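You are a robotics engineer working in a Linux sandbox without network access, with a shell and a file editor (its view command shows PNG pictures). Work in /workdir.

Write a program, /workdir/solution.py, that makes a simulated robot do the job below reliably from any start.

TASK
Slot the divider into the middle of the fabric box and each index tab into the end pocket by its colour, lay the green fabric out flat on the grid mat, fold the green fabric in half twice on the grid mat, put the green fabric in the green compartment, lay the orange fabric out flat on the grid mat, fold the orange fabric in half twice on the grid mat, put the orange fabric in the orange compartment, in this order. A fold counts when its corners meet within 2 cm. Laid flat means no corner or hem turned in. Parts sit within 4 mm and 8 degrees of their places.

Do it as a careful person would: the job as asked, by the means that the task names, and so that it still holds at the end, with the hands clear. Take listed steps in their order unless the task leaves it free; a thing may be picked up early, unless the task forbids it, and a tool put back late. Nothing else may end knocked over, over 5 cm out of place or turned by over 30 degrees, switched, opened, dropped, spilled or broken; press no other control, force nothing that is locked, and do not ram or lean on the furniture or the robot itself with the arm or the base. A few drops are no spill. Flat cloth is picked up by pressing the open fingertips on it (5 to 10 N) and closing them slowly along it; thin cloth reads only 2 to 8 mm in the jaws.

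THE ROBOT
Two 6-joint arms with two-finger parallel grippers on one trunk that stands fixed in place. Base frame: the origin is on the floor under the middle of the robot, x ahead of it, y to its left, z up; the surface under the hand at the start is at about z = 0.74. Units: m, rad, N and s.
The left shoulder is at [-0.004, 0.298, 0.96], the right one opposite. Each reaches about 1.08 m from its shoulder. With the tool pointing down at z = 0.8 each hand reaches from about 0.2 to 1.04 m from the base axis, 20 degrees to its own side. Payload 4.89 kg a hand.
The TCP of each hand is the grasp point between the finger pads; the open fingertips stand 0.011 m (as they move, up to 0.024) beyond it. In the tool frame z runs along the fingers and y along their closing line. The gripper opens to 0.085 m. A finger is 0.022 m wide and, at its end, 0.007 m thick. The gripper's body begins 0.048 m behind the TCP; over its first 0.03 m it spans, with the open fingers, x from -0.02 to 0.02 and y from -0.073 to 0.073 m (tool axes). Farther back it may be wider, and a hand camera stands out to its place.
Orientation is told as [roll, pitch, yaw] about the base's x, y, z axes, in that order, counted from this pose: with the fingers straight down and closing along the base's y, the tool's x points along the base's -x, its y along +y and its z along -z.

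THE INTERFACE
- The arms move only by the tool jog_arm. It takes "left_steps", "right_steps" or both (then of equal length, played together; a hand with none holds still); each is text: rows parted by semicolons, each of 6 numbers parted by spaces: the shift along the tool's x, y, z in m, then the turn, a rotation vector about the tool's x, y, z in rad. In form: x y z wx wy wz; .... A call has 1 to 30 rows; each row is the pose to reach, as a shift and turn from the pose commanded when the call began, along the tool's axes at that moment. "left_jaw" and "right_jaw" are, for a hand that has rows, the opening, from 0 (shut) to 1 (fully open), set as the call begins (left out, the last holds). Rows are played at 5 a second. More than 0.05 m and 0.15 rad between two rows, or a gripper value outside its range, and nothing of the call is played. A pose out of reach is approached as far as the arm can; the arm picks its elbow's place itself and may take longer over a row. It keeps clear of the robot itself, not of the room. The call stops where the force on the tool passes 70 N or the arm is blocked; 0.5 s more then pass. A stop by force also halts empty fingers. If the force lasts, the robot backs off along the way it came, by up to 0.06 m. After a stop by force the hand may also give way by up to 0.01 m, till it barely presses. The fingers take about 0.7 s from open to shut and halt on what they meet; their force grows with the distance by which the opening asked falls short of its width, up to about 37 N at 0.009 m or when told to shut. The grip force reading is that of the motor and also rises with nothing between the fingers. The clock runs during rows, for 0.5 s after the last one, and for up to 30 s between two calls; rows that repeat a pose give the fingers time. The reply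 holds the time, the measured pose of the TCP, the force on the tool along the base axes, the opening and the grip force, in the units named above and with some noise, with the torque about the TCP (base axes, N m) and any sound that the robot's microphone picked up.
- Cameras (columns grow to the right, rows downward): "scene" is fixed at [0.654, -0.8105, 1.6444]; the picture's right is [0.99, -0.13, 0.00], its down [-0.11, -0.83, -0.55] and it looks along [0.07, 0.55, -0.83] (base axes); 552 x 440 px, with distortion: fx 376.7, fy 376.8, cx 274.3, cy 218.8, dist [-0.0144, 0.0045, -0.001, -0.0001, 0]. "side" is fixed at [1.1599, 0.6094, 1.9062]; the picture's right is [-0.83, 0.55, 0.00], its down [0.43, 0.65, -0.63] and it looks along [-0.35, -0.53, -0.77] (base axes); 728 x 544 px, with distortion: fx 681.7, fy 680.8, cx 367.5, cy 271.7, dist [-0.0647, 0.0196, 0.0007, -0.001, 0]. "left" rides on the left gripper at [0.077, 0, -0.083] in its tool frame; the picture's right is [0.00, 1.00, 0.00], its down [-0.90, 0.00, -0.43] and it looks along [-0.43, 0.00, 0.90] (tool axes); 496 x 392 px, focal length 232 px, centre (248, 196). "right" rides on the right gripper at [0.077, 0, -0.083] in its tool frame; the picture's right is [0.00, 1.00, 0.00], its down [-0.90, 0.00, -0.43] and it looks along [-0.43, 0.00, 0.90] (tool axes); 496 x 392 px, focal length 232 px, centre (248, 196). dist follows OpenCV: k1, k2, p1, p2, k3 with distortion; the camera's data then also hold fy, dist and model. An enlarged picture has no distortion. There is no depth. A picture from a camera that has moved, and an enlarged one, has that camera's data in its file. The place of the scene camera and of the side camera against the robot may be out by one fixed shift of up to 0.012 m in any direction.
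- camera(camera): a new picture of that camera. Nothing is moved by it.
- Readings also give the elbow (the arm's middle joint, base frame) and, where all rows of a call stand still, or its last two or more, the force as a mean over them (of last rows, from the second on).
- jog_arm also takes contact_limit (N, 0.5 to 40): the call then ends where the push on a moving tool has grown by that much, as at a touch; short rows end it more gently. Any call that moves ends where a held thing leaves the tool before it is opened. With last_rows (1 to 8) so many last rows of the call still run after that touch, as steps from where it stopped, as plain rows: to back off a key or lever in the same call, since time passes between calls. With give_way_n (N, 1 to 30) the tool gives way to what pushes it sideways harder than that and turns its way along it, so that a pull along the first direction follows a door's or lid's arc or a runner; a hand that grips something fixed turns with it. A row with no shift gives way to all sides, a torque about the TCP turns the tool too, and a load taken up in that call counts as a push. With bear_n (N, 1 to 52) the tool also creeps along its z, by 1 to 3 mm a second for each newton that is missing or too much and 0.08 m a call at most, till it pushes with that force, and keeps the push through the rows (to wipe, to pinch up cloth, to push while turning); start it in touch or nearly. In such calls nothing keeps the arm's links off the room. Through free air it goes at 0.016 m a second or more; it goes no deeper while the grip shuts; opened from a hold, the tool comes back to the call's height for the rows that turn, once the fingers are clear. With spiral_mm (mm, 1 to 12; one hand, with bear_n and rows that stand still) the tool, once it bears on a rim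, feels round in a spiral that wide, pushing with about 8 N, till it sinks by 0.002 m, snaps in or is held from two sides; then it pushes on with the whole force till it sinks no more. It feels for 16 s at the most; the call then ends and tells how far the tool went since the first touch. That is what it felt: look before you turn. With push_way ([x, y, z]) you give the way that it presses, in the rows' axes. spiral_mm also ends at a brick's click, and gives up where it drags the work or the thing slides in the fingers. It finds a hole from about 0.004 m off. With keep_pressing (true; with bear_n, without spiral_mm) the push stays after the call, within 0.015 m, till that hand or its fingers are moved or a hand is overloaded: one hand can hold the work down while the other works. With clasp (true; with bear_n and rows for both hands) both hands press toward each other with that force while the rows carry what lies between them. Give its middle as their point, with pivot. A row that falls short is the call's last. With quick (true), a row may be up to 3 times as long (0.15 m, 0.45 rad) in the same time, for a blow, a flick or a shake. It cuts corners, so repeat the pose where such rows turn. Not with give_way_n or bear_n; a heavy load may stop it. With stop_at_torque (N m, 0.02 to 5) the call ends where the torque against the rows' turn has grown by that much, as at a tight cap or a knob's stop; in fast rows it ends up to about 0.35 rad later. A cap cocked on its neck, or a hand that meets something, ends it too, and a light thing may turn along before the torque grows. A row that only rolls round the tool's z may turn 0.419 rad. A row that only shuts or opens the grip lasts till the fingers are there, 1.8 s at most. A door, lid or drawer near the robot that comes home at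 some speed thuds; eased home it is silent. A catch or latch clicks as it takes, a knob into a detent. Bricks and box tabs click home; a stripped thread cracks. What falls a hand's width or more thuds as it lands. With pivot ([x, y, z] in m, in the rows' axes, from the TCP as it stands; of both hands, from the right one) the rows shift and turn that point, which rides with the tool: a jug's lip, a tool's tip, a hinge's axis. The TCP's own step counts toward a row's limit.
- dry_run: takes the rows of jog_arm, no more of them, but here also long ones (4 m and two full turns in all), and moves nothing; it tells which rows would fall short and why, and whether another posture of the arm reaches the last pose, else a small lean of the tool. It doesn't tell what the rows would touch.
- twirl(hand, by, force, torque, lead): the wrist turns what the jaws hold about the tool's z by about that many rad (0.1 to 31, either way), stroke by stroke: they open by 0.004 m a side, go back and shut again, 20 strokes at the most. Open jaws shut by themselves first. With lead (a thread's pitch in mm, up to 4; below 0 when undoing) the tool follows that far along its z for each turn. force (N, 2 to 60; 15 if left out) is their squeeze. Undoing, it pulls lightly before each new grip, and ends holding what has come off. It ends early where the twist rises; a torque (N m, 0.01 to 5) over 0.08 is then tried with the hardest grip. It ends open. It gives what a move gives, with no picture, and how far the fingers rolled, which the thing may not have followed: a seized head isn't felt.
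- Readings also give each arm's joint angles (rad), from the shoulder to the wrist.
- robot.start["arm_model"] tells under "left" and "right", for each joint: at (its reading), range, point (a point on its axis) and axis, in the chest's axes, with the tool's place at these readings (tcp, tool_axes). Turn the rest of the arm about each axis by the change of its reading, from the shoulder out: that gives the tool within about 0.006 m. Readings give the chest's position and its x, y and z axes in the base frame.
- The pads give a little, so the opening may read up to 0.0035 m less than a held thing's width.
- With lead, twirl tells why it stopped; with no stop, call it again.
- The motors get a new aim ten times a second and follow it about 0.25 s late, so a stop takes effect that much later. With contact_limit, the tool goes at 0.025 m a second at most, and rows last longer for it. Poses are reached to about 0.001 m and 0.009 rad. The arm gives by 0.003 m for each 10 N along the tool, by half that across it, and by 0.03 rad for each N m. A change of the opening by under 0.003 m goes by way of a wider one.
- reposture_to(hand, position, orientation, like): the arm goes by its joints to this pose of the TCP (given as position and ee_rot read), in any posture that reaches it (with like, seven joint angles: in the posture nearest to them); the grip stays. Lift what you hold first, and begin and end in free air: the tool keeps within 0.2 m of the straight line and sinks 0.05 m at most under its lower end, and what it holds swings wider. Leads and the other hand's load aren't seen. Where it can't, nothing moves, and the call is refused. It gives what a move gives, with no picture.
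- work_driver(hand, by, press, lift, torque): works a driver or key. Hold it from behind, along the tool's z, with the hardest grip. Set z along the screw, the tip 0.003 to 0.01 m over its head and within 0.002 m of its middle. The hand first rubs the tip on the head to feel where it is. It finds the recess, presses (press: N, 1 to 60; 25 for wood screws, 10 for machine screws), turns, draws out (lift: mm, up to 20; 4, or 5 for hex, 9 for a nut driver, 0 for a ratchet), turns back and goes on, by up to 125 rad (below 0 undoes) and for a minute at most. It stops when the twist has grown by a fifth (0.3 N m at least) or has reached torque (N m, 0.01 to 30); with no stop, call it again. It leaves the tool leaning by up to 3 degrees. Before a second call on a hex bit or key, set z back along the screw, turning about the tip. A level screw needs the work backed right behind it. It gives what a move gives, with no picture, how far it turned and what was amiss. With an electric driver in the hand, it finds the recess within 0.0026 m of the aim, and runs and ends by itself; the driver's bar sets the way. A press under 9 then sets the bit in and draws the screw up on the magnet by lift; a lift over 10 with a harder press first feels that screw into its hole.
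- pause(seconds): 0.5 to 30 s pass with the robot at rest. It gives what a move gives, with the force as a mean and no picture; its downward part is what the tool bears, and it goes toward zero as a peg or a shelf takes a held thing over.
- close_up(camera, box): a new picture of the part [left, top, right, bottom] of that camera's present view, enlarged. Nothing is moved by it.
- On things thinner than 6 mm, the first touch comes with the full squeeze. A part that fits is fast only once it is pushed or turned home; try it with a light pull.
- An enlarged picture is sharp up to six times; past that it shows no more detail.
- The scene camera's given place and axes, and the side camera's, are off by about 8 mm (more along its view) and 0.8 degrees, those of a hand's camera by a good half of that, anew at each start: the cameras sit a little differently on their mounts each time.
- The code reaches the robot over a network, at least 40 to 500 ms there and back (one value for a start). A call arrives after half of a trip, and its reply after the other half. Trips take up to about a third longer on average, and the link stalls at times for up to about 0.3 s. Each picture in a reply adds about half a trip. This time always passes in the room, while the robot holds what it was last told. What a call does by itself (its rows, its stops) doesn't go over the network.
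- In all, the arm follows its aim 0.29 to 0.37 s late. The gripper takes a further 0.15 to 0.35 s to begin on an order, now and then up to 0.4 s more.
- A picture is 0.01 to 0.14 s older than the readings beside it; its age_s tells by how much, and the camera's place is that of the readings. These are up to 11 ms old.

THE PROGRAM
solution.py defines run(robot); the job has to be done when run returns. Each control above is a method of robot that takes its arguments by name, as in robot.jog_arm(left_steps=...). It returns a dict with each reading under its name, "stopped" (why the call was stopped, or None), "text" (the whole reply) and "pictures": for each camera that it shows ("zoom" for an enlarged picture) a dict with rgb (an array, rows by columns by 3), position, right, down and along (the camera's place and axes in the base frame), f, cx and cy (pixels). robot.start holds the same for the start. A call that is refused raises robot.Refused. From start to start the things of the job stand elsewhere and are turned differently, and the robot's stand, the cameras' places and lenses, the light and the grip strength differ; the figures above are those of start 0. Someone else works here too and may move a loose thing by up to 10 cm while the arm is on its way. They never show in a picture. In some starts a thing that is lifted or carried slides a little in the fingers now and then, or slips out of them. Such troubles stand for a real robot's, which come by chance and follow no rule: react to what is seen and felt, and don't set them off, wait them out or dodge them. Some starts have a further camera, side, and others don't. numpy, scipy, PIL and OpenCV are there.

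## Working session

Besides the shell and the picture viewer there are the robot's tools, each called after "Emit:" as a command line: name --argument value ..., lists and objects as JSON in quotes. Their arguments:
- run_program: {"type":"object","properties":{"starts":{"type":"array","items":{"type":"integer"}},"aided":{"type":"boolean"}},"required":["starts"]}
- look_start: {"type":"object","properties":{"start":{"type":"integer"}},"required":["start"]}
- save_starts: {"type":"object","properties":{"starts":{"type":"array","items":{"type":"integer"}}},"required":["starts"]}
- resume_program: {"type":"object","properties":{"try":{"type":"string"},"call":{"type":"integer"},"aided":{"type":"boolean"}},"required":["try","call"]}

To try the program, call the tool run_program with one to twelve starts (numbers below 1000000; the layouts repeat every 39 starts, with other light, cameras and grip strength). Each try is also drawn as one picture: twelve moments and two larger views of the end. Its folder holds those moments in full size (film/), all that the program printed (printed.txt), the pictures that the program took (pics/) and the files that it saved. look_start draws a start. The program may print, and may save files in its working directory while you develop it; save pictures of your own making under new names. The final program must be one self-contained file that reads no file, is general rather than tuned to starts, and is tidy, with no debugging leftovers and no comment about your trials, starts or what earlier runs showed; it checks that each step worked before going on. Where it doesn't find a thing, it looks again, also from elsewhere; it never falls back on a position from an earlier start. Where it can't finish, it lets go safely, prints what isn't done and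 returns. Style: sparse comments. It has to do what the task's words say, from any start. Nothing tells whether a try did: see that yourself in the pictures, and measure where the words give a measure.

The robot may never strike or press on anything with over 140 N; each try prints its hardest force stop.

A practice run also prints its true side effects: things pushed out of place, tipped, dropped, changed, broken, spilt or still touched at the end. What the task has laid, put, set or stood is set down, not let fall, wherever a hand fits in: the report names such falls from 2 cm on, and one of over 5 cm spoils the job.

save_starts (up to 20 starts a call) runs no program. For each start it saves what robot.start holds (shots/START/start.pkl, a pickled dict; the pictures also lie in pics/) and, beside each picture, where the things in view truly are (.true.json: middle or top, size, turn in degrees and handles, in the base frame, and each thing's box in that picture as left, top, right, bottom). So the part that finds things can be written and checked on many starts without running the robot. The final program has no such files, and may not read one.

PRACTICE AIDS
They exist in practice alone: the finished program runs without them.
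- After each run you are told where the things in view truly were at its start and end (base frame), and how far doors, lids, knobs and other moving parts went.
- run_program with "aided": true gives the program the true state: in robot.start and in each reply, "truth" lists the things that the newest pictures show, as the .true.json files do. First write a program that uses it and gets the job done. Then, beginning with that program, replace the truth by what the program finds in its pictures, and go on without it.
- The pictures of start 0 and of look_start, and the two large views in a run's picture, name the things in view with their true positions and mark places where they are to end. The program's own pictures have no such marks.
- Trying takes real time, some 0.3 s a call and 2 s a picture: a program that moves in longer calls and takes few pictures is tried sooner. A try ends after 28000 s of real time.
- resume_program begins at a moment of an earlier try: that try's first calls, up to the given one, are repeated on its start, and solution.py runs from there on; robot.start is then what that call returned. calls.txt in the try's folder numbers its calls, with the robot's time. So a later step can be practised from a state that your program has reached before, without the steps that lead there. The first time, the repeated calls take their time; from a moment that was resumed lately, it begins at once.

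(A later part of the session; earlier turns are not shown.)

```bash
cd /workdir && cat src/40_fabric.py
```

```text
# ---------------------------------------------------------------- handling the fabrics

FINGERTIP = 0.0245
PLEAT = 0.034
HOLDING = 0.00055
DRAW = 0.05
SMOOTH = 6
BACK = 0.012
ROCK = 0.14
HANG = 'hem'


def raised(pose, by):
    return pose[0] + by * UP, pose[1]


class Grip:
    """One hand's pinch: the fingers close along 'inward', which points to the bulk of the cloth."""

    def __init__(self, arm, point, inward, side, tilt=0.0):
        self.arm, self.point, self.inward, self.side, self.tilt = arm, point, inward, side, tilt
        self.table, self.roll = point[2], 0.0

    def start(self):
        self.roll = 0.0
        return self.pose(self.point, self.inward)

    def pose(self, point, inward, spare=1.0):
        """The fingertips at a point, leant out no more than the reach asks; None if that does not help."""
        out, down = self.arm.outward(point), point[2] < self.table + 0.04
        axis = inward * np.sign(np.cross(out, inward)[2]) if down else np.cross(UP, out)
        for lean in (0.0, 0.08, 0.16, 0.25, 0.35) + (() if down else (0.5, 0.65, 0.8)):
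            R = turn(-axis * lean) @ leaning(self.side * inward) @ turn([0.0, self.tilt, 0.0])
            p = point - R @ [-0.009 * np.clip(R[2, 0] / 0.2, -1, 1), 0, FINGERTIP]
            q = self.arm.solve(p + spare * (0.06 * UP + 0.012 * out if down else 0.025 * out), R, any_roll=True)
            if q is not None:
                self.roll += wrap(q[5] - self.roll)
                return p, turn(self.arm.forward(q)[3][5] * (np.clip(self.roll, -2.85, 2.85) - self.roll)) @ R
        return None


class Course:
    """The way on which two hands lift a sheet and lay it down, so that it trails behind them; 'end' is their last place."""

    def __init__(self, grips, end, lead, hang, square):
        left, right = (grips[hand].point for hand in HANDS)
        self.span, self.end, self.lead, self.hang = norm(left - right), end, lead, hang
        self.start = Frame.flat((left + right) / 2, bearing(left - right) - np.pi / 2)
        self.inwards = {hand: grips[hand].inward @ self.start.R for hand in HANDS}
        if square:
            self.inwards = {hand: unit(np.round(way * 0.6) + 0.1 * way) for hand, way in self.inwards.items()}

    def station(self, frame):
        left = min(self.span / 2, SIDE / 2 - MARGIN)
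        return {hand: (frame.place([0, v, 0]), frame.R @ self.inwards[hand]) for hand, v in zip(HANDS, (left, left - self.span))}

    def before_end(self, *steps):
        return [self.station(self.end.nudged([-self.lead * s, 0, z, 0, 0, 0])) for s, z in steps]

    def rising(self, height):
        shift, swing = self.end.place([-self.lead * 0.6 * self.hang, 0, 0]) - self.start.p, rotvec(self.start.R.T @ self.end.R)
        return [self.station(Frame(self.start.p + s * shift + z * height * UP, self.start.R @ turn(s * swing)))
                for s, z in ((0.1, 0.45), (0.4, 0.8), (0.7, 0.95), (1.0, 1.0))]

    def sinking(self):
        hang = self.hang
        return self.before_end((1.15 * hang + 0.035, hang + 0.03), (1.15 * hang + 0.01, hang - 0.01), (0.5 * hang, 0.55 * hang), (0.03, 0.042))

    def checkpoints(self):
        return self.rising(self.hang + 0.06)[:2] + self.sinking()[::3] + self.before_end((-BACK, 0.003))


class Fabric:
    """Spreads one fabric on the mat, folds it and puts it away."""

    def __init__(self, cell, colour):
        self.cell, self.body, self.eyes, self.mat, self.colour = cell, cell.body, cell.eyes, cell.mat, colour
        self.held, self.left_at = {}, [self.mat.p]

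    def on_mat(self, u, v, angle=0.0):
        return self.mat.nudged([u, v, 0, 0, 0, angle])

    def tip(self, hand):
        p, R = self.body.pose(hand)
        return p + FINGERTIP * R[:, 2]

    def look_down(self, near, points, slant=0.0):
        pose = self.eyes.aimed('right', near, 0.1 * self.body.arms['right'].outward(near) + slant - UP, 0.42, self.mat.R[:, 1])
        self.body.travel({'right': pose, 'left': self.cell.park('left')}, {hand: FULL_OPEN for hand in HANDS})
        return self.eyes.look('right', points, 0.03, tag='slant' if np.any(slant) else 'survey')

    def survey(self, near):
        """The fabric from above, with its relief; looks again, and elsewhere, till all of it is in the picture."""
        for attempt in range(4):
            near = at_height(near, self.mat.p[2])
            view = self.look_down(near, near + rectangle(0.15, 0.17, 0.05)[0] @ self.mat.R.T)
            try:
                cloth = Cloth(view, self.colour, near + 0.002 * UP, free=self.cell.free)
            except Trouble:
                near = self.cell.find_heap(self.colour)
                continue
            if cloth.seen.mean() > 0.98 or attempt >= 2:
                cloth.add_relief([view] + [self.look_down(near, cloth.edge, 0.28 * way) for way in self.mat.R.T[1::-1]], self.mat)
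                return cloth
            near = cloth.middle
        raise Trouble('the %s fabric is not in view' % self.colour)

    def rate(self, grips, stations):
        """How well these grips can be taken and carried through the stations; None if they cannot."""
        score, trial = 0.0, {hand: copy.copy(grip) for hand, grip in grips.items()}
        for station in [None] + stations:
            poses = {hand: grip.pose(*station[hand]) if station else grip.start() for hand, grip in trial.items()}
            if None in poses.values() or not all(self.cell.clear(*pose) for pose in poses.values()):
                return None
            room = self.body.room(poses) if len(poses) == 2 else 1.0
            if room < 0.012:
                return None
            score += min(room, 0.06) - 0.3 * sum(1 + R[2, 2] for _, R in poses.values())
            score -= sum(0.003 * abs(grip.roll) + 0.2 * max(abs(grip.roll) - 2.7, 0) for grip in trial.values())
        return score

    def choose(self, wanted, plan, tilts=(0.0,)):
        """The best grips for a dict of hand: (point, inward), judged there and at the stations that plan(grips) gives."""
        middle = np.mean([point for point, _ in wanted.values()], axis=0)
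        for tilt in tilts:
            options = []
            for sides in itertools.product((1, -1), repeat=len(wanted)):
                grips = {}
                for side, (hand, (point, inward)) in zip(sides, wanted.items()):
                    away = -np.sign((point - middle) @ leaning(side * inward)[:, 0])
                    grips[hand] = Grip(self.body.arms[hand], at_height(point, self.mat.p[2]), inward, side, tilt * away)
                score = self.rate(grips, plan(grips))
                if score is not None:
                    options.append((score, grips))
            if options:
                return max(options, key=lambda option: option[0])[1]
        return None

    def pinch(self, grips, opening=PLEAT):
        """Presses the open fingertips on the cloth, closes them and lifts a little; puts it back if a hand is empty."""
        if grips is None:
            raise Trouble('the %s fabric is out of reach' % self.colour)
        body = self.body
        poses = {hand: grip.start() for hand, grip in grips.items()}
        body.travel({hand: raised(pose, 0.06) for hand, pose in poses.items()}, {hand: opening for hand in grips})
        self.held = dict(grips)
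        body.sweep({hand: [raised(pose, 0.004)] for hand, pose in poses.items()}, 0.12)
        body.stay(grips, 4, bear_n=7)
        body.stay(grips, 5, 0.0, bear_n=7)
        note('closed', *['%.1f' % (1000 * body.width(h)) for h in grips])
        if self.holds():
            body.sweep({hand: [raised(body.pose(hand), 0.025)] for hand in grips}, 0.1)
        note('pinched', [(h, body.width(h), body.now[h + '_gripper_force']) for h in grips])
        if not self.holds():
            body.sweep({hand: [raised(pose, 0.003)] for hand, pose in poses.items()}, 0.1)
            self.open_pressing(opening)
            self.let_go(opening, 0)
            raise Trouble('the pinch missed the %s fabric' % self.colour)

    def holds(self):
        return all(self.body.width(hand) > HOLDING for hand in self.held)

    def check_hold(self):
        if not self.holds():
            raise Trouble('the %s fabric is not in the fingers' % self.colour)

    def carry(self, stations, speed=0.2, **options):
        """Takes the held points through stations, each a dict of hand: (point, inward)."""
        routes = {hand: [grip.pose(*s[hand]) or grip.pose(*s[hand], 0.0) for s in stations] for hand, grip in self.held.items()}
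        if any(pose is None for route in routes.values() for pose in route):
            raise Trouble('the way with the %s fabric is out of reach' % self.colour)
        stopped = self.body.sweep(routes, speed, **options)
        for hand, grip in self.held.items():
            grip.point, grip.inward = stations[-1][hand]
        self.check_hold()
        if stopped:
            raise Trouble(stopped)

    def open_pressing(self, opening):
        self.body.stay(self.held, 3, bear_n=8)
        self.body.stay(self.held, 5, opening, bear_n=8)

    def rocked(self, hand, opening):
        """The hand's pose with the outer fingertip where it is and the inner one lifted, and the way outward."""
        p, R = self.body.pose(hand)
        outward = -self.held[hand].side * R[:, 1]
        pivot = self.tip(hand) + outward * (opening / 2 + 0.005)
        rock = turn(unit(np.cross(UP, outward)) * (ROCK + outward[2]))
        return (pivot + rock @ (p - pivot), rock @ R), level(outward)

    def land(self, way):
        """Sets the held edge down so that it points ahead, then draws the pleats out with the outer fingers."""
        body, opening = self.body, PLEAT + 0.004
        body.sweep({hand: [(body.pose(hand)[0] - way * BACK - 0.023 * UP, body.pose(hand)[1])] for hand in self.held}, 0.1)
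        body.stay(self.held, 3, bear_n=7)
        rocked = {hand: self.rocked(hand, opening) for hand in self.held}
        for draw in (DRAW, 0.6 * DRAW, 0.3 * DRAW):
            ends = {hand: (p + draw * (outward + way) / 2, R) for hand, ((p, R), outward) in rocked.items()}
            if all(body.arms[hand].solve(*end) is not None and self.cell.clear(*end) for hand, end in ends.items()) \
                    and (len(ends) == 1 or body.room(ends) > 0.005):
                paths = {hand: [body.pose(hand)] * 4 + body.line(hand, body.pose(hand), rocked[hand][0], 4)
                         + body.line(hand, rocked[hand][0], ends[hand], 6) for hand in ends}
                body.play(paths, dict.fromkeys(paths, opening), bear_n=SMOOTH)
                note('draw', draw)
                self.peek('drawn')
                break
        else:
            note('no draw')
            body.stay(self.held, 5, opening, bear_n=7)
        self.let_go(opening, 0)

    def let_go(self, opening=0.03, rows=3):
        body = self.body
        if rows:
            body.stay(self.held, rows, opening)
        poses = {hand: body.pose(hand) for hand in self.held}
        body.sweep({hand: [(p - 0.06 * R[:, 2], R)] for hand, (p, R) in poses.items()}, 0.15, {hand: opening for hand in poses})
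        self.left_at, self.held = [self.tip(hand) for hand in self.held], {}

    def set_down(self):
        """Lays whatever is still held on the mat and opens the fingers."""
        body = self.body
        empty = [hand for hand in self.held if not HOLDING < body.width(hand) < 0.02]
        self.left_at = [self.tip(hand) for hand in self.held] or self.left_at
        self.held = {hand: grip for hand, grip in self.held.items() if hand not in empty}
        if empty:
            body.sweep({hand: [raised(body.pose(hand), 0.05)] for hand in empty}, jaws={hand: PLEAT for hand in empty})
        if not self.held:
            return
        if len(self.held) == 1:
            body.travel({hand: self.cell.park(hand) for hand in HANDS if hand not in self.held})
        middle = np.mean([self.tip(hand) for hand in self.held], axis=0)
        goals = self.mat.place([[-0.08, 0.08, max(middle[2] - self.mat.p[2], 0.05)], [-0.08, -0.04 * (len(self.held) == 1), 0.012]])
        body.sweep({hand: [(body.pose(hand)[0] + goal - middle, body.pose(hand)[1]) for goal in goals] for hand in self.held}, 0.15)
        self.let_go()

    def tauten(self, most):
        """Draws the hands apart till the cloth pulls; gives how far they have parted."""
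        p, R = self.body.pose('right')
        away = level(self.tip('right') - self.tip('left'))
        self.body.play({'right': [(p + away * s, R) for s in np.arange(0.004, max(most, 0.01), 0.004)]}, contact_limit=2.0)
        self.check_hold()
        note('taut %.3f %.3f %.1f' % (norm(self.tip('right') - self.tip('left')), norm(self.body.pose('right')[0] - p), (self.body.force('left') - self.body.force('right')) @ away / 2))
        return (self.body.pose('right')[0] - p) @ away

    def lay_out(self, grips, course):
        """Hangs the fabric from both hands, taut, and lays it down."""
        self.pinch(grips)
        course.span -= 0.008
        self.carry(course.rising(0.3), ease=True)
        course.span += self.tauten(0.35 - course.span) - 0.005
        self.carry(course.sinking()[:1], ease=True)
        self.carry(course.sinking()[1:] + course.before_end((-BACK, 0.026)), 0.14)
        self.tauten(0.025)
        self.land(course.lead * course.end.R[:, 0])

    def hang_out(self, spots):
        """Hangs the fabric from the right hand by its best spot, and trails it across the mat."""
        station = lambda u, v, z: {'right': (self.mat.place([u, v, z]), self.mat.R[:, 1])}
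        for spot in sorted(spots, key=lambda spot: -spot.merit):
            grips = self.choose({'right': (spot.point, spot.closing)}, lambda _: [station(-0.05, -0.1, 0.0)])
            if grips:
                break
        note('hang', self.mat.local(spot.point)[:2].round(2), '%.2f' % spot.merit, spot.corner)
        mark([(spot.point, spot.closing)])
        self.pinch(grips)
        grip = self.held['right']
        self.carry([{'right': (grip.point + 0.25 * UP, grip.inward)}, station(-0.05, 0.0, 0.38)], ease=True)
        self.carry([station(-0.06, 0.17, 0.34)], ease=True)
        self.carry([station(-0.06, 0.16, 0.28), station(-0.05, -0.06, 0.06), station(-0.05, -0.11, 0.026)], 0.15)
        self.land(-self.mat.R[:, 1])

    def plan_lay(self, cloth, spots):
        """The grips and the course for the most promising pair of spots that the hands can take."""
        arm, pairs = self.body.arms['left'], []
        squareness = np.interp(cloth.area, [0.03, 0.05], [0.3, 1.0])
        for left in spots:
            if Grip(arm, left.point, left.closing, 1).start() is None:
                continue
            for right in spots:
                span, line = norm(left.point - right.point), unit(left.point - right.point)
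                if span < 0.105 or line @ self.mat.R[:, 1] < -0.15:
                    continue
                ahead = np.array([line[1], -line[0], 0.0])
                side = np.sign((left.bulk + right.bulk + 10 * (cloth.middle - left.point)) @ ahead) or 1.0
                beyond = ((left.point - cloth.edge[::10]) @ ahead * side).max()
                aligned = min(spot.bulk @ unit(side * ahead - sign * line * spot.corner) for spot, sign in ((left, 1), (right, -1)))
                shared = beyond < 0.05 and max(cloth.share_hem(left, right), squareness * (aligned > 0.9))
                score = left.merit + right.merit + min(span, 0.22) * (2.0 + 2.0 * shared) - 0.3 * (span > 0.27)
                score += 0.08 * shared * sum(abs(spot.closing @ line) < 0.5 for spot in (left, right))
                pairs.append((score - 6 * squareness * max(beyond - 0.04, 0), left, right, shared > 0, -side if beyond < 0.06 else -1.0))
        tried = []
        for score, left, right, shared, lead in sorted(pairs, key=lambda pair: -pair[0]):
            points, line = np.array([left.point, right.point]), unit(left.point - right.point)
            if sum(np.abs(points - other).max() < 0.03 for other in tried) >= 4:
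                continue
            if len(tried) > 60:
                break
            tried.append(points)
            span = norm(points[0] - points[1])
            aside = shared * (left.corner - right.corner) * max(SIDE / 2 - MARGIN - span / 2, 0)
            end = self.on_mat(-0.01, 0.0, 0.12).nudged([lead * (SIDE / 2 - DEPTH - DRAW), aside, 0, 0, 0, 0])
            course = lambda grips: Course(grips, end, lead, SIDE - (DEPTH + PLEAT / 2 if shared else DEPTH), shared)
            wanted = {hand: (spot.point, spot.closing * np.sign(spot.closing @ (spot.bulk - 0.3 * sign * line)))
                      for hand, spot, sign in zip(HANDS, (left, right), (1, -1))}
            grips = self.choose(wanted, lambda grips: course(grips).checkpoints(), (0.0, 0.2, 0.38))
            if grips:
                note('pair', '%.2f/%.2f n%d' % (score, max(p[0] for p in pairs), len(tried)), 'hem' * bool(shared), lead, 't%.1f' % abs(grips['left'].tilt),
                     *['%s%s%.2f' % (self.mat.local(s.point)[:2].round(2), 'C' if s.corner else 'd' if s.closing is s.bulk else 'e', s.merit) for s in (left, right)])
                mark([(s.point, s.closing) for s in (left, right)])
                return grips, course(grips)
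        return None

    def spread(self, cloth, tries=24):
        idle = 0
        for k in range(tries + 1):
            note('cloth %.4f' % cloth.area, ['%s %.2f %.0f' % (self.mat.local(c.tip)[:2].round(2), c.merit, 1000 * c.missing) for c in cloth.corners])
            if cloth.area > 0.045:
                note('misfit', (np.r_[cloth.misfit(SIDE, SIDE), cloth.peak()] * 1000).round(), 'FLAT' * bool(cloth.is_flat()))
            if cloth.is_flat():
                return cloth
            if k == tries or self.body.now['time'] > TIME_LIMIT:
                raise Trouble('the %s fabric does not lie flat' % self.colour)
            used = lambda spot: any(norm(spot.point - point) < 0.05 for point in self.left_at)
            spots = [spot._replace(merit=spot.merit - 0.1 * used(spot) + self.cell.chance.uniform(0, 0.05)) for spot in cloth.spots()]
            plan = self.plan_lay(cloth, spots) if idle < 3 else None
            self.diag = cloth.area > 0.038
            try:
                if plan:
                    self.lay_out(*plan)
                else:
                    if HANG == 'far' and k == 0:
                        best = max(spots, key=lambda spot: spot.merit)
                        spots = [spot._replace(merit=spot.merit + 5 * norm(spot.point - best.point)) for spot in spots]
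                    self.hang_out(spots)
            except Trouble as trouble:
                note(trouble)
                self.set_down()
            before, cloth = cloth, self.survey(self.mat.place([-0.02, 0.0, 0.0]) if self.mat.local(self.left_at[0])[1] > -0.2 else cloth.middle)
            idle = 0 if not plan or cloth.area > 0.047 else idle + (cloth.area < before.area + 0.003)

    def halve(self, corners, end, lead):
        """Lifts the fabric by the line that halves its first side, so that the halves hang together, and lays them down as one."""
        ends = np.array([corners[0] + corners[1], corners[2] + corners[3]]) / 2
        along = (corners[1] - corners[0] + corners[2] - corners[3]) / 2
        hang, across = (norm(along) - PLEAT) / 2, unit(ends[0] - ends[1])
        points = [ends[0] - 0.014 * across, ends[1] + 0.014 * across][::int(np.sign(across @ end.R[:, 1]))]
        course = lambda grips: Course(grips, end.nudged([lead * (hang - PLEAT / 2) / 2, 0, 0, 0, 0, 0]), lead, hang, True)
        grips = self.choose({hand: (point, unit(along)) for hand, point in zip(HANDS, points)},
                            lambda grips: course(grips).checkpoints(), (0.0, 0.2, 0.38))
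        mark([(point, unit(along)) for point in points])
        self.pinch(grips)
        course = course(grips)
        course.span += 0.003
        self.carry([course.station(course.start.nudged([0, 0, hang + 0.025, 0, 0, 0]))], 0.12)
        self.carry(course.sinking()[:1], ease=True)
        self.carry(course.sinking()[1:] + course.before_end((0.0, 0.006)), 0.1)
        self.let_go()

    def fold(self, cloth):
        """Folds the flat fabric twice; gives the packet and the direction in which its spine lies."""
        for end, lead, width in ((self.on_mat(-0.02, 0.02, -0.7), -1, SIDE), (self.on_mat(-0.05, 0.03, 0.85), 1, SIDE / 2)):
            corners = cloth.quad()[0]
            along = self.mat.R[:, 0] if lead < 0 else end.R[:, 0]
            corners = max((np.roll(corners, k, 0) for k in (0, 1)), key=lambda c: abs((c[1] - c[0]) @ along))
            self.halve(corners, end, lead)
            cloth = self.survey(end.p)
            note('fold', (np.r_[cloth.misfit(width, SIDE / 2), cloth.peak()] * 1000).round(), cloth.is_folded(width, SIDE / 2))
        return cloth, end.R[:, 0]

    def stow(self, packet, way, floor):
        """Lifts the packet by its spine and lays it on a floor, trailing it along that frame's second axis."""
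        corners = packet.quad()[0]
        sides = (corners + np.roll(corners, 1, 0)) / 2
        spine = max(sides, key=lambda point: point @ way)
        inward = unit(sides.mean(0) - spine)
        station = lambda s, z: {'left': (floor.place([0, s, z]), -floor.R[:, 1])}
        self.body.travel({'right': self.cell.park('right')})
        mark([(spine + 0.012 * inward, inward)])
        self.pinch(self.choose({'left': (spine + 0.012 * inward, inward)}, lambda _: [station(-0.06, 0.2)]), 0.036)
        grip = self.held['left']
        self.carry([{'left': (grip.point + z * UP + s * inward, inward)} for s, z in ((0.02, 0.06), (0.05, 0.19))] + [station(-0.06, 0.2)], ease=True)
        self.cell.snapshot('packet')
        self.carry([station(s, z) for s, z in ((-0.062, 0.112), (-0.045, 0.09), (0.025, 0.035), (0.047, 0.008))], 0.08)
        self.let_go(0.022)

    def peek(self, tag):
        if self.diag:
            for hand in self.held:
                self.eyes.look(hand, [self.tip(hand)], 0.06, tag=tag)
```

```bash
cd /workdir && cat src/30_cloth.py; cat body.py; cat src/dev2.py
```

```text
# ---------------------------------------------------------------- seeing the fabrics

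SIDE = 0.25
DEPTH = 0.032
MARGIN = 0.016
EDGE = 0.011


def dyed(view, colour):
    red, blue, bright = view.tones()
    if colour == 'green':
        return (red < -0.13) & (blue < -0.06) & (bright > 12)
    return (red > 0.22) & (blue < -0.08) & (blue > -1.55 * red) & (bright > 12)


def cloth_mask(view, colour, near, allowed=True):
    """The fabric's pixels: its dyed squares or stripes, and the pale threads among them."""
    mm = view.scale(near) / 1000
    core = morph(dyed(view, colour) & allowed, cv2.MORPH_OPEN, 0.6 * mm)
    fringe = morph(core, cv2.MORPH_DILATE, 5.5 * mm)
    bluish = view.tones()[1] > 0.11
    around = [cv2.GaussianBlur((m & ~fringe).astype(np.float32), (0, 0), 4 * mm) for m in (bluish, ~bluish)]
    mask = morph(core, cv2.MORPH_CLOSE, 6 * mm) | (fringe & (around[0] > 4 * around[1]))
    return morph(mask & ~bluish, cv2.MORPH_CLOSE, 1.2 * mm)


def fit_line(points):
    """A point on the line through most of the points, and its direction in their order."""
    x, y, px, py = cv2.fitLine(points[:, :2].astype(np.float32) * 1000, cv2.DIST_HUBER, 1.0, 0.01, 0.01).ravel()
    along = np.array([x, y, 0.0])
    return np.array([px / 1000, py / 1000, points[0, 2]]), along * np.sign(along @ (points[-1] - points[0]))


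def crossing(first, second):
    (p, a), (q, b) = first, second
    return p + a * np.cross(q - p, b)[2] / np.cross(a, b)[2]


class Corner:
    """Where two hems meet, or would meet if the tip were not turned in."""

    def __init__(self, tip, inward, index, missing=0.0, merit=0.0):
        self.tip, self.inward, self.index, self.missing, self.merit = tip, inward, index, missing, merit

    def side(self, sense):
        """The direction of the hem that leaves the corner in this sense round the outline."""
        return turn(-sense * np.pi / 4 * UP) @ self.inward


Spot = collections.namedtuple('Spot', 'point closing bulk index merit corner')


class Cloth:
    """A fabric as it lies in one picture: its outline, hems and corners."""

    def __init__(self, view, colour, near, half=0.27, free=None):
        self.chart = chart = Chart(near, (half, half), 0.001)
        mask = chart.draw(view, cloth_mask(view, colour, near)) > 0.5
        patches = blobs(mask if free is None else mask & free(chart.points), 400)
        if not patches:
            raise Trouble('the %s fabric is not in view' % colour)
        self.mask = ndimage.binary_fill_holes(patches[0])
        self.area = self.mask.sum() * chart.step ** 2
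        self.middle = chart.points[self.mask].mean(0)
        edge = outline(self.mask)[::-1]
        run = np.r_[0, np.cumsum(np.linalg.norm(np.diff(edge, axis=0), axis=1))]
        edge = np.column_stack([np.interp(np.arange(run[-1]), run, c) for c in edge.T])
        self.edge = chart.place(ndimage.gaussian_filter1d(edge, 1.0, axis=0, mode='wrap'))
        self.seen = view.inside(view.project(self.edge), 3) & (np.abs(self.edge - near).max(1) < half - 0.004)
        self.read_weave(view)
        self.corners = self.find_corners()

    def read_weave(self, view):
        """Marks the stretches of the outline that run with the pattern, as hems do and most folds do not."""
        ink = self.chart.draw(view, np.log(view.rgb[..., 2] + 4.0))
        self.ink = ink = cv2.GaussianBlur(ink, (0, 0), 1.0) - cv2.GaussianBlur(ink, (0, 0), 6.0)
        slope = (cv2.Sobel(ink, -1, 1, 0) + 1j * cv2.Sobel(ink, -1, 0, 1)) * morph(self.mask, cv2.MORPH_ERODE, 3)
        weave = np.abs(slope) ** 2 * np.exp(4j * np.angle(slope))
        cells = self.chart.cell(self.edge)
        local = sum(k * sample(cv2.GaussianBlur(part, (0, 0), 6), cells) for k, part in ((1, weave.real), (1j, weave.imag)))
        along = np.roll(self.edge, -7, 0) - np.roll(self.edge, 7, 0)
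        slant = np.abs(wrap(np.arctan2(along[:, 1], along[:, 0]) - np.angle(local) / 4, np.pi / 2))
        self.hem = (slant < 0.25) & self.seen
        self.grain = np.angle(weave.sum()) / 4

    def evenness(self, tip, first, second):
        """How much of the pattern inside a corner is explained by threads along its two hems."""
        steps = np.arange(0.0, 0.032, 0.001)
        patch = sample(self.ink, self.chart.cell(tip + steps[:, None, None] * first + steps[:, None] * second))
        return float((patch.mean(0).var() + patch.mean(1).var()) / (patch.var() + 1e-6))

    def stretch(self, first, last):
        return np.arange(first, last) % len(self.edge)

    def find_corners(self):
        along = np.roll(self.edge, -8, 0) - np.roll(self.edge, 8, 0)
        before, after = np.roll(along, 22, 0), np.roll(along, -22, 0)
        self.bend = bend = np.arctan2(np.cross(before, after)[:, 2], (before * after).sum(1))
        found = []
        for i in np.flatnonzero((bend > 0.7) & self.seen)[::3]:
            for gap, length in ((4, 24), (6, 44), (16, 40), (28, 40)):
                sides = self.stretch(i - gap - length, i - gap), self.stretch(i + gap, i + gap + length)
                hem = min(self.hem[side].mean() for side in sides)
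                if hem < 0.6:
                    continue
                lines = [fit_line(self.edge[side]) for side in sides]
                if np.cross(lines[0][1], lines[1][1])[2] < 0.92:
                    continue
                tip, inward = crossing(*lines), unit(lines[1][1] - lines[0][1])
                ragged = max(np.abs(np.cross(self.edge[side] - p, a)[:, 2]).mean() for side, (p, a) in zip(sides, lines))
                missing = max(((self.edge[self.stretch(i - gap, i + gap)] - tip) @ inward).min(), 0.0)
                even = self.evenness(tip + inward * (0.01 + missing), -lines[0][1], lines[1][1])
                merit = hem * np.sqrt(even) * min(1.0, 0.6 + length / 100) - 150 * ragged - 10 * missing
                found.append(Corner(tip, inward, i, missing, merit))
        corners = []
        for corner in sorted(found, key=lambda c: -c.merit):
            if corner.merit > 0.1 and all(norm(corner.tip - c.tip) > 0.04 for c in corners):
                corners.append(corner)
        return corners

    def spot(self, index):
        """A point of the outline, with the directions along it and into the cloth."""
        point, along = fit_line(self.edge[self.stretch(index - 14, index + 15)])
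        return point, along, np.cross(UP, along)

    def add_relief(self, views, mat):
        """Measures how high the fabric stands over the mat."""
        low, high = self.edge.min(0), self.edge.max(0)
        self.map = Chart(at_height((low + high) / 2, mat.p[2]), (high - low)[:2] / 2 + 0.03, 0.0012)
        height, cost = relief(views, self.map, np.arange(-0.006, 0.0301, 0.0012))
        cloth = sample(morph(self.mask, cv2.MORPH_DILATE, 12), self.chart.cell(self.map.points), 0)
        bare = ~cloth & (np.abs(mat.local(self.map.points)[..., :2]) < MAT / 2 - 0.008).all(-1) & (np.abs(height) < 0.004)
        terms = (self.map.points - self.middle) * [1, 1, 0] + UP
        if bare.sum() > 2000:
            known = terms[bare][::20]
            plane = least_squares(lambda x: np.r_[known @ x - height[bare][::20], 0.3 * x[:2]], np.zeros(3), loss='cauchy', f_scale=0.0004).x
            height -= terms @ plane
        self.height = np.where(cost < 0.3, height, 0.03)

    def under(self, point, closing):
        """The share of the fingertips that would be on the cloth at a pinch, and how high the cloth is there."""
        patch = point + np.linspace(-0.024, 0.024, 13)[:, None, None] * closing + np.linspace(-0.012, 0.012, 7)[:, None] * np.cross(UP, closing)
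        on = sample(self.mask, self.chart.cell(patch), 0)
        heights = sample(self.height, self.map.cell(patch))[on]
        return min(on[:2].mean(), on[-2:].mean()), np.median(heights) if on.any() else 0.0

    def spots(self):
        """Places to pinch; the best take a single layer at a true corner, the next best at a hem or a pointed tip."""
        found = []
        for corner, sense in itertools.product(self.corners, (1, -1)):
            point = corner.tip + corner.side(sense) * (MARGIN + 1.4 * corner.missing) + corner.side(-sense) * DEPTH
            found.append((0.7, Spot(point, corner.side(-sense), corner.inward, corner.index, 0.5 + 0.5 * corner.merit, True)))
        sharpness = np.linalg.norm(np.roll(self.edge, 35, 0) + np.roll(self.edge, -35, 0) - 2 * self.edge, axis=1) / 0.07
        for i in np.flatnonzero((sharpness > 0.72) & (sharpness == ndimage.maximum_filter1d(sharpness, 60, mode='wrap')) & self.seen):
            inward = unit(self.edge[self.stretch(i - 35, i + 36)].mean(0) - self.edge[i])
            if sample(self.mask, self.chart.cell(self.edge[i] + 0.02 * inward[None]), 0)[0]:
                found.append((0.2, Spot(self.edge[i] + 0.028 * inward, inward, inward, i, 0.7, True)))
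                found.append((0.0, Spot(self.edge[i] + 0.018 * inward, np.cross(UP, inward), inward, i, 0.65, True)))
        for i in range(0, len(self.edge), 12):
            point, along, inward = self.spot(i)
            near = self.stretch(i - 20, i + 21)
            straight = np.abs((self.edge[near] - point) @ inward).max() < 0.004
            merit = 0.25 + 0.35 * self.hem[near].mean() * straight
            if self.seen[near].all():
                found.append((0.7, Spot(point + DEPTH * inward, inward, inward, i, merit, False)))
                if straight:
                    found.append((0.7, Spot(point + EDGE * inward, along, inward, i, merit - 0.1, False)))
        spots = []
        for least, spot in found:
            cover, height = self.under(spot.point, spot.closing)
            if cover >= least:
                spots.append(spot._replace(merit=spot.merit * np.interp(height, [0.003, 0.005, 0.009, 0.02], [1, 0.85, 0.55, 0.25])))
        return spots

    def share_hem(self, first, second):
        """Whether one straight hem runs between two spots."""
        count = len(self.edge)
        start, end = min((first.index, second.index), (second.index, first.index), key=lambda ends: (ends[1] - ends[0]) % count)
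        length = (end - start) % count
        return 60 < length < 1100 * norm(self.edge[end] - self.edge[start]) and self.hem[self.stretch(start, start + length)].mean() > 0.55

    def quad(self):
        """The corners of the four straight sides that fit the outline, and how far it strays from them."""
        points = cv2.boxPoints(cv2.minAreaRect(self.edge[:, :2].astype(np.float32)))
        points = np.column_stack([points, np.full(4, self.edge[0, 2])])
        lines = []
        for a, b in zip(points, np.roll(points, -1, 0)):
            off = np.abs(np.cross(self.edge - a, unit(b - a))[:, 2])
            share = (self.edge - a) @ (b - a) / norm(b - a) ** 2
            side = self.edge[(off < 0.035) & (np.abs(share - 0.5) < 0.4)]
            lines.append(fit_line(side if len(side) > 20 else np.array([a, b])))
        points = np.array([crossing(a, b) for a, b in zip(lines, lines[1:] + lines[:1])])
        stray = np.min([np.abs(np.cross(self.edge - p, along)[:, 2]) for p, along in lines], axis=0).max()
        return points, max(stray, np.linalg.norm(self.edge[:, None] - points, axis=2).min(0).max() - 0.003)

    def peak(self):
        """How high the cloth stands at the most, specks aside."""
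        inside = sample(morph(self.mask, cv2.MORPH_ERODE, 4), self.chart.cell(self.map.points), 0)
        return np.percentile(self.height[inside], 99.5)

    def misfit(self, length, width):
        """How much the shortest side lacks and the longest has in excess, against a rectangle, and how ragged they are."""
        points, stray = self.quad()
        sides = np.linalg.norm(points - np.roll(points, 1, 0), axis=1)
        excess = sides - np.tile([length, width] if sides[::2].sum() > sides[1::2].sum() else [width, length], 2)
        return -excess.min(), excess.max(), stray

    def is_flat(self):
        short, long, stray = self.misfit(SIDE, SIDE)
        return self.seen.all() and short < 0.014 and long < 0.015 and stray < 0.008 and self.peak() < 0.012

    def is_folded(self, length, width):
        short, long, stray = self.misfit(length, width)
        return self.seen.all() and short < 0.02 and long < 0.012 and stray < 0.012
TIME_LIMIT=330
class Cell:
    def __init__(s,robot):
        s.body,s.eyes,s.mat=quick_setup(robot); s.chance=np.random.default_rng(START)
    def park(s,h): return park_pose(s.body,h)
    def free(s,p): return s.mat.local(p)[...,1]<0.19
    def find_heap(s,c): return np.array([.62,-.47,.74] if c=='green' else [.79,-.54,.74])
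    def clear(s,p,R):
        c=s.mat.local(p+Arm.HAND[:,:3]@R.T); r=Arm.HAND[:,3]
        return not ((c[:,1]+r>0.188)&(c[:,2]-r<0.052)).any()
    def snapshot(s,tag):
        c=s.eyes.fixed[-1]; s.eyes.look(c,[s.body.pose(h)[0]+dz*UP for h in HANDS for dz in (0,-0.25) if s.body.width(h)<0.02],0.08,tag=tag)
def chain(robot):
    cell=Cell(robot); mat=cell.mat; U,V=mat.R[:,0],mat.R[:,1]
    global SMOOTH,HANG
    col='orange' if START%2 else 'green'; SMOOTH=[4,7][START//2%2]; HANG=['best','far'][START//6]
    f=Fabric(cell,col)
    cloth=f.spread(f.survey(cell.find_heap(col)))
    packet,way=f.fold(cloth)
    floor=Frame.flat([.719,.069,.746] if col=='green' else [.891,.042,.746],np.radians(-9))
    f.stow(packet,way,floor)
    b,e=cell.body,cell.eyes
    peek(b,e,'left',floor.p,-UP+0.35*b.arms['left'].outward(floor.p),0.33,0.11,'stowed')
    note('DONE')
def run(robot):
    try: chain(robot)
    except Exception: note(traceback.format_exc())
    savelog()
def park_pose(b,h):
    base=b.arms[h].base
    return np.array([0.50,0.12 if h=='left' else -0.50,1.05]),TOOL_DOWN
def setup(robot):
    b=Body(robot); BODY.append(b); e=Eyes(b)
    mat=spot_mat(list(e.first.values()))
    shots=[]
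    for h in HANDS:
        other=HANDS[h=='left']; out=b.arms[h].outward(mat.p); side=np.cross(UP,out)
        plan=[(35,0,0,.40),(38,-22,-75,.33),(25,15,70,.36),(55,0,0,.34)] if h=='left' else [(5,0,0,.42),(15,60,-80,.33),(25,0,150,.34),(15,-70,80,.36)]
        for k,(tilt,az,roll,dist) in enumerate(plan):
            d=-UP*np.cos(np.radians(tilt))+turn(UP*np.radians(az))@out*np.sin(np.radians(tilt))
            p,R=e.aimed(h,mat.p,d,dist,turn(UP*np.radians(roll))@side)
            if b.arms[h].solve(p,R) is None: note('unreachable',h,k); continue
            b.sweep({h:[(p,R)],other:[park_pose(b,other)]} if k==0 else {h:[(p,R)]}); b.wait(0.5)
            v=e.look(h,tag='cal')
            if k==0:
                mat=spot_mat([v]) or mat; v.white=e.white[h]=table_white(v,mat)
            shots.append((h,v))
    t=time.process_time()
    mat,seats=calibrate(shots,mat); e.seats=seats
    note('mat',mat.p,np.degrees(bearing(mat.R[:,0])),seats,time.process_time()-t)
    for c in e.fixed: e.white[c]=table_white(e.first[c],mat)
    return b,e,mat
def peek(b,e,h,point,d,dist,size,tag,closing=None):
    if closing is None: closing=np.cross(UP,b.arms[h].outward(point))
    for c in (closing,-closing):
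        p,R=e.aimed(h,point,d,dist,c)
        if b.arms[h].solve(p,R) is not None: break
    else: note('peek unreachable',tag); return
    b.move(h,p,R,jaw=0.085)
    return e.look(h,[point],size,tag=tag)
def quad(C):
    box=cv2.boxPoints(cv2.minAreaRect(C[:,:2].astype(np.float32)))
    return np.c_[box,np.full(4,C[0,2])]
_play=Body.play
def play(self,paths,jaws=None,**o):
    r=_play(self,paths,jaws,**o)
    for h,pa in paths.items():
        p,R=self.pose(h); dp=norm(p-pa[-1][0]); dr=norm(rotvec(R.T@pa[-1][1]))
        if 'contact_limit' not in o and (r or ((dp>0.008 or dr>0.04) and 'bear_n' not in o)): note('OFF',h,'%.4f %.3f'%(dp,dr),r)
    return r
Body.play=play
def quick_setup(robot):
    b=Body(robot); BODY.append(b); e=Eyes(b); mat=Frame.flat([.725,-.226,.74],np.radians(-9))
    for c in e.fixed: e.white[c]=table_white(e.first[c],mat)
    shots=[]; h='right'; out=b.arms[h].outward(mat.p); side=np.cross(UP,out)
    for k,(tilt,az,roll,dist) in enumerate([(5,0,0,.42),(15,60,-80,.33),(15,-70,80,.36)]):
        d=-UP*np.cos(np.radians(tilt))+turn(UP*np.radians(az))@out*np.sin(np.radians(tilt))
        p,R=e.aimed(h,mat.p,d,dist,turn(UP*np.radians(roll))@side)
        b.sweep({h:[(p,R)],'left':[park_pose(b,'left')]})
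        v=e.look(h,tag='cal')
        if k==0: v.white=e.white[h]=table_white(v,mat)
        v.white=e.white[h]; shots.append((h,v))
    mat,seats=calibrate(shots,mat); e.seats.update(seats); mat.p[2]=0.74
    return b,e,mat
def mark(x,key='grips'):
    for e in LOG[::-1]:
        if e['tag']=='survey': e[key]=x; break
```

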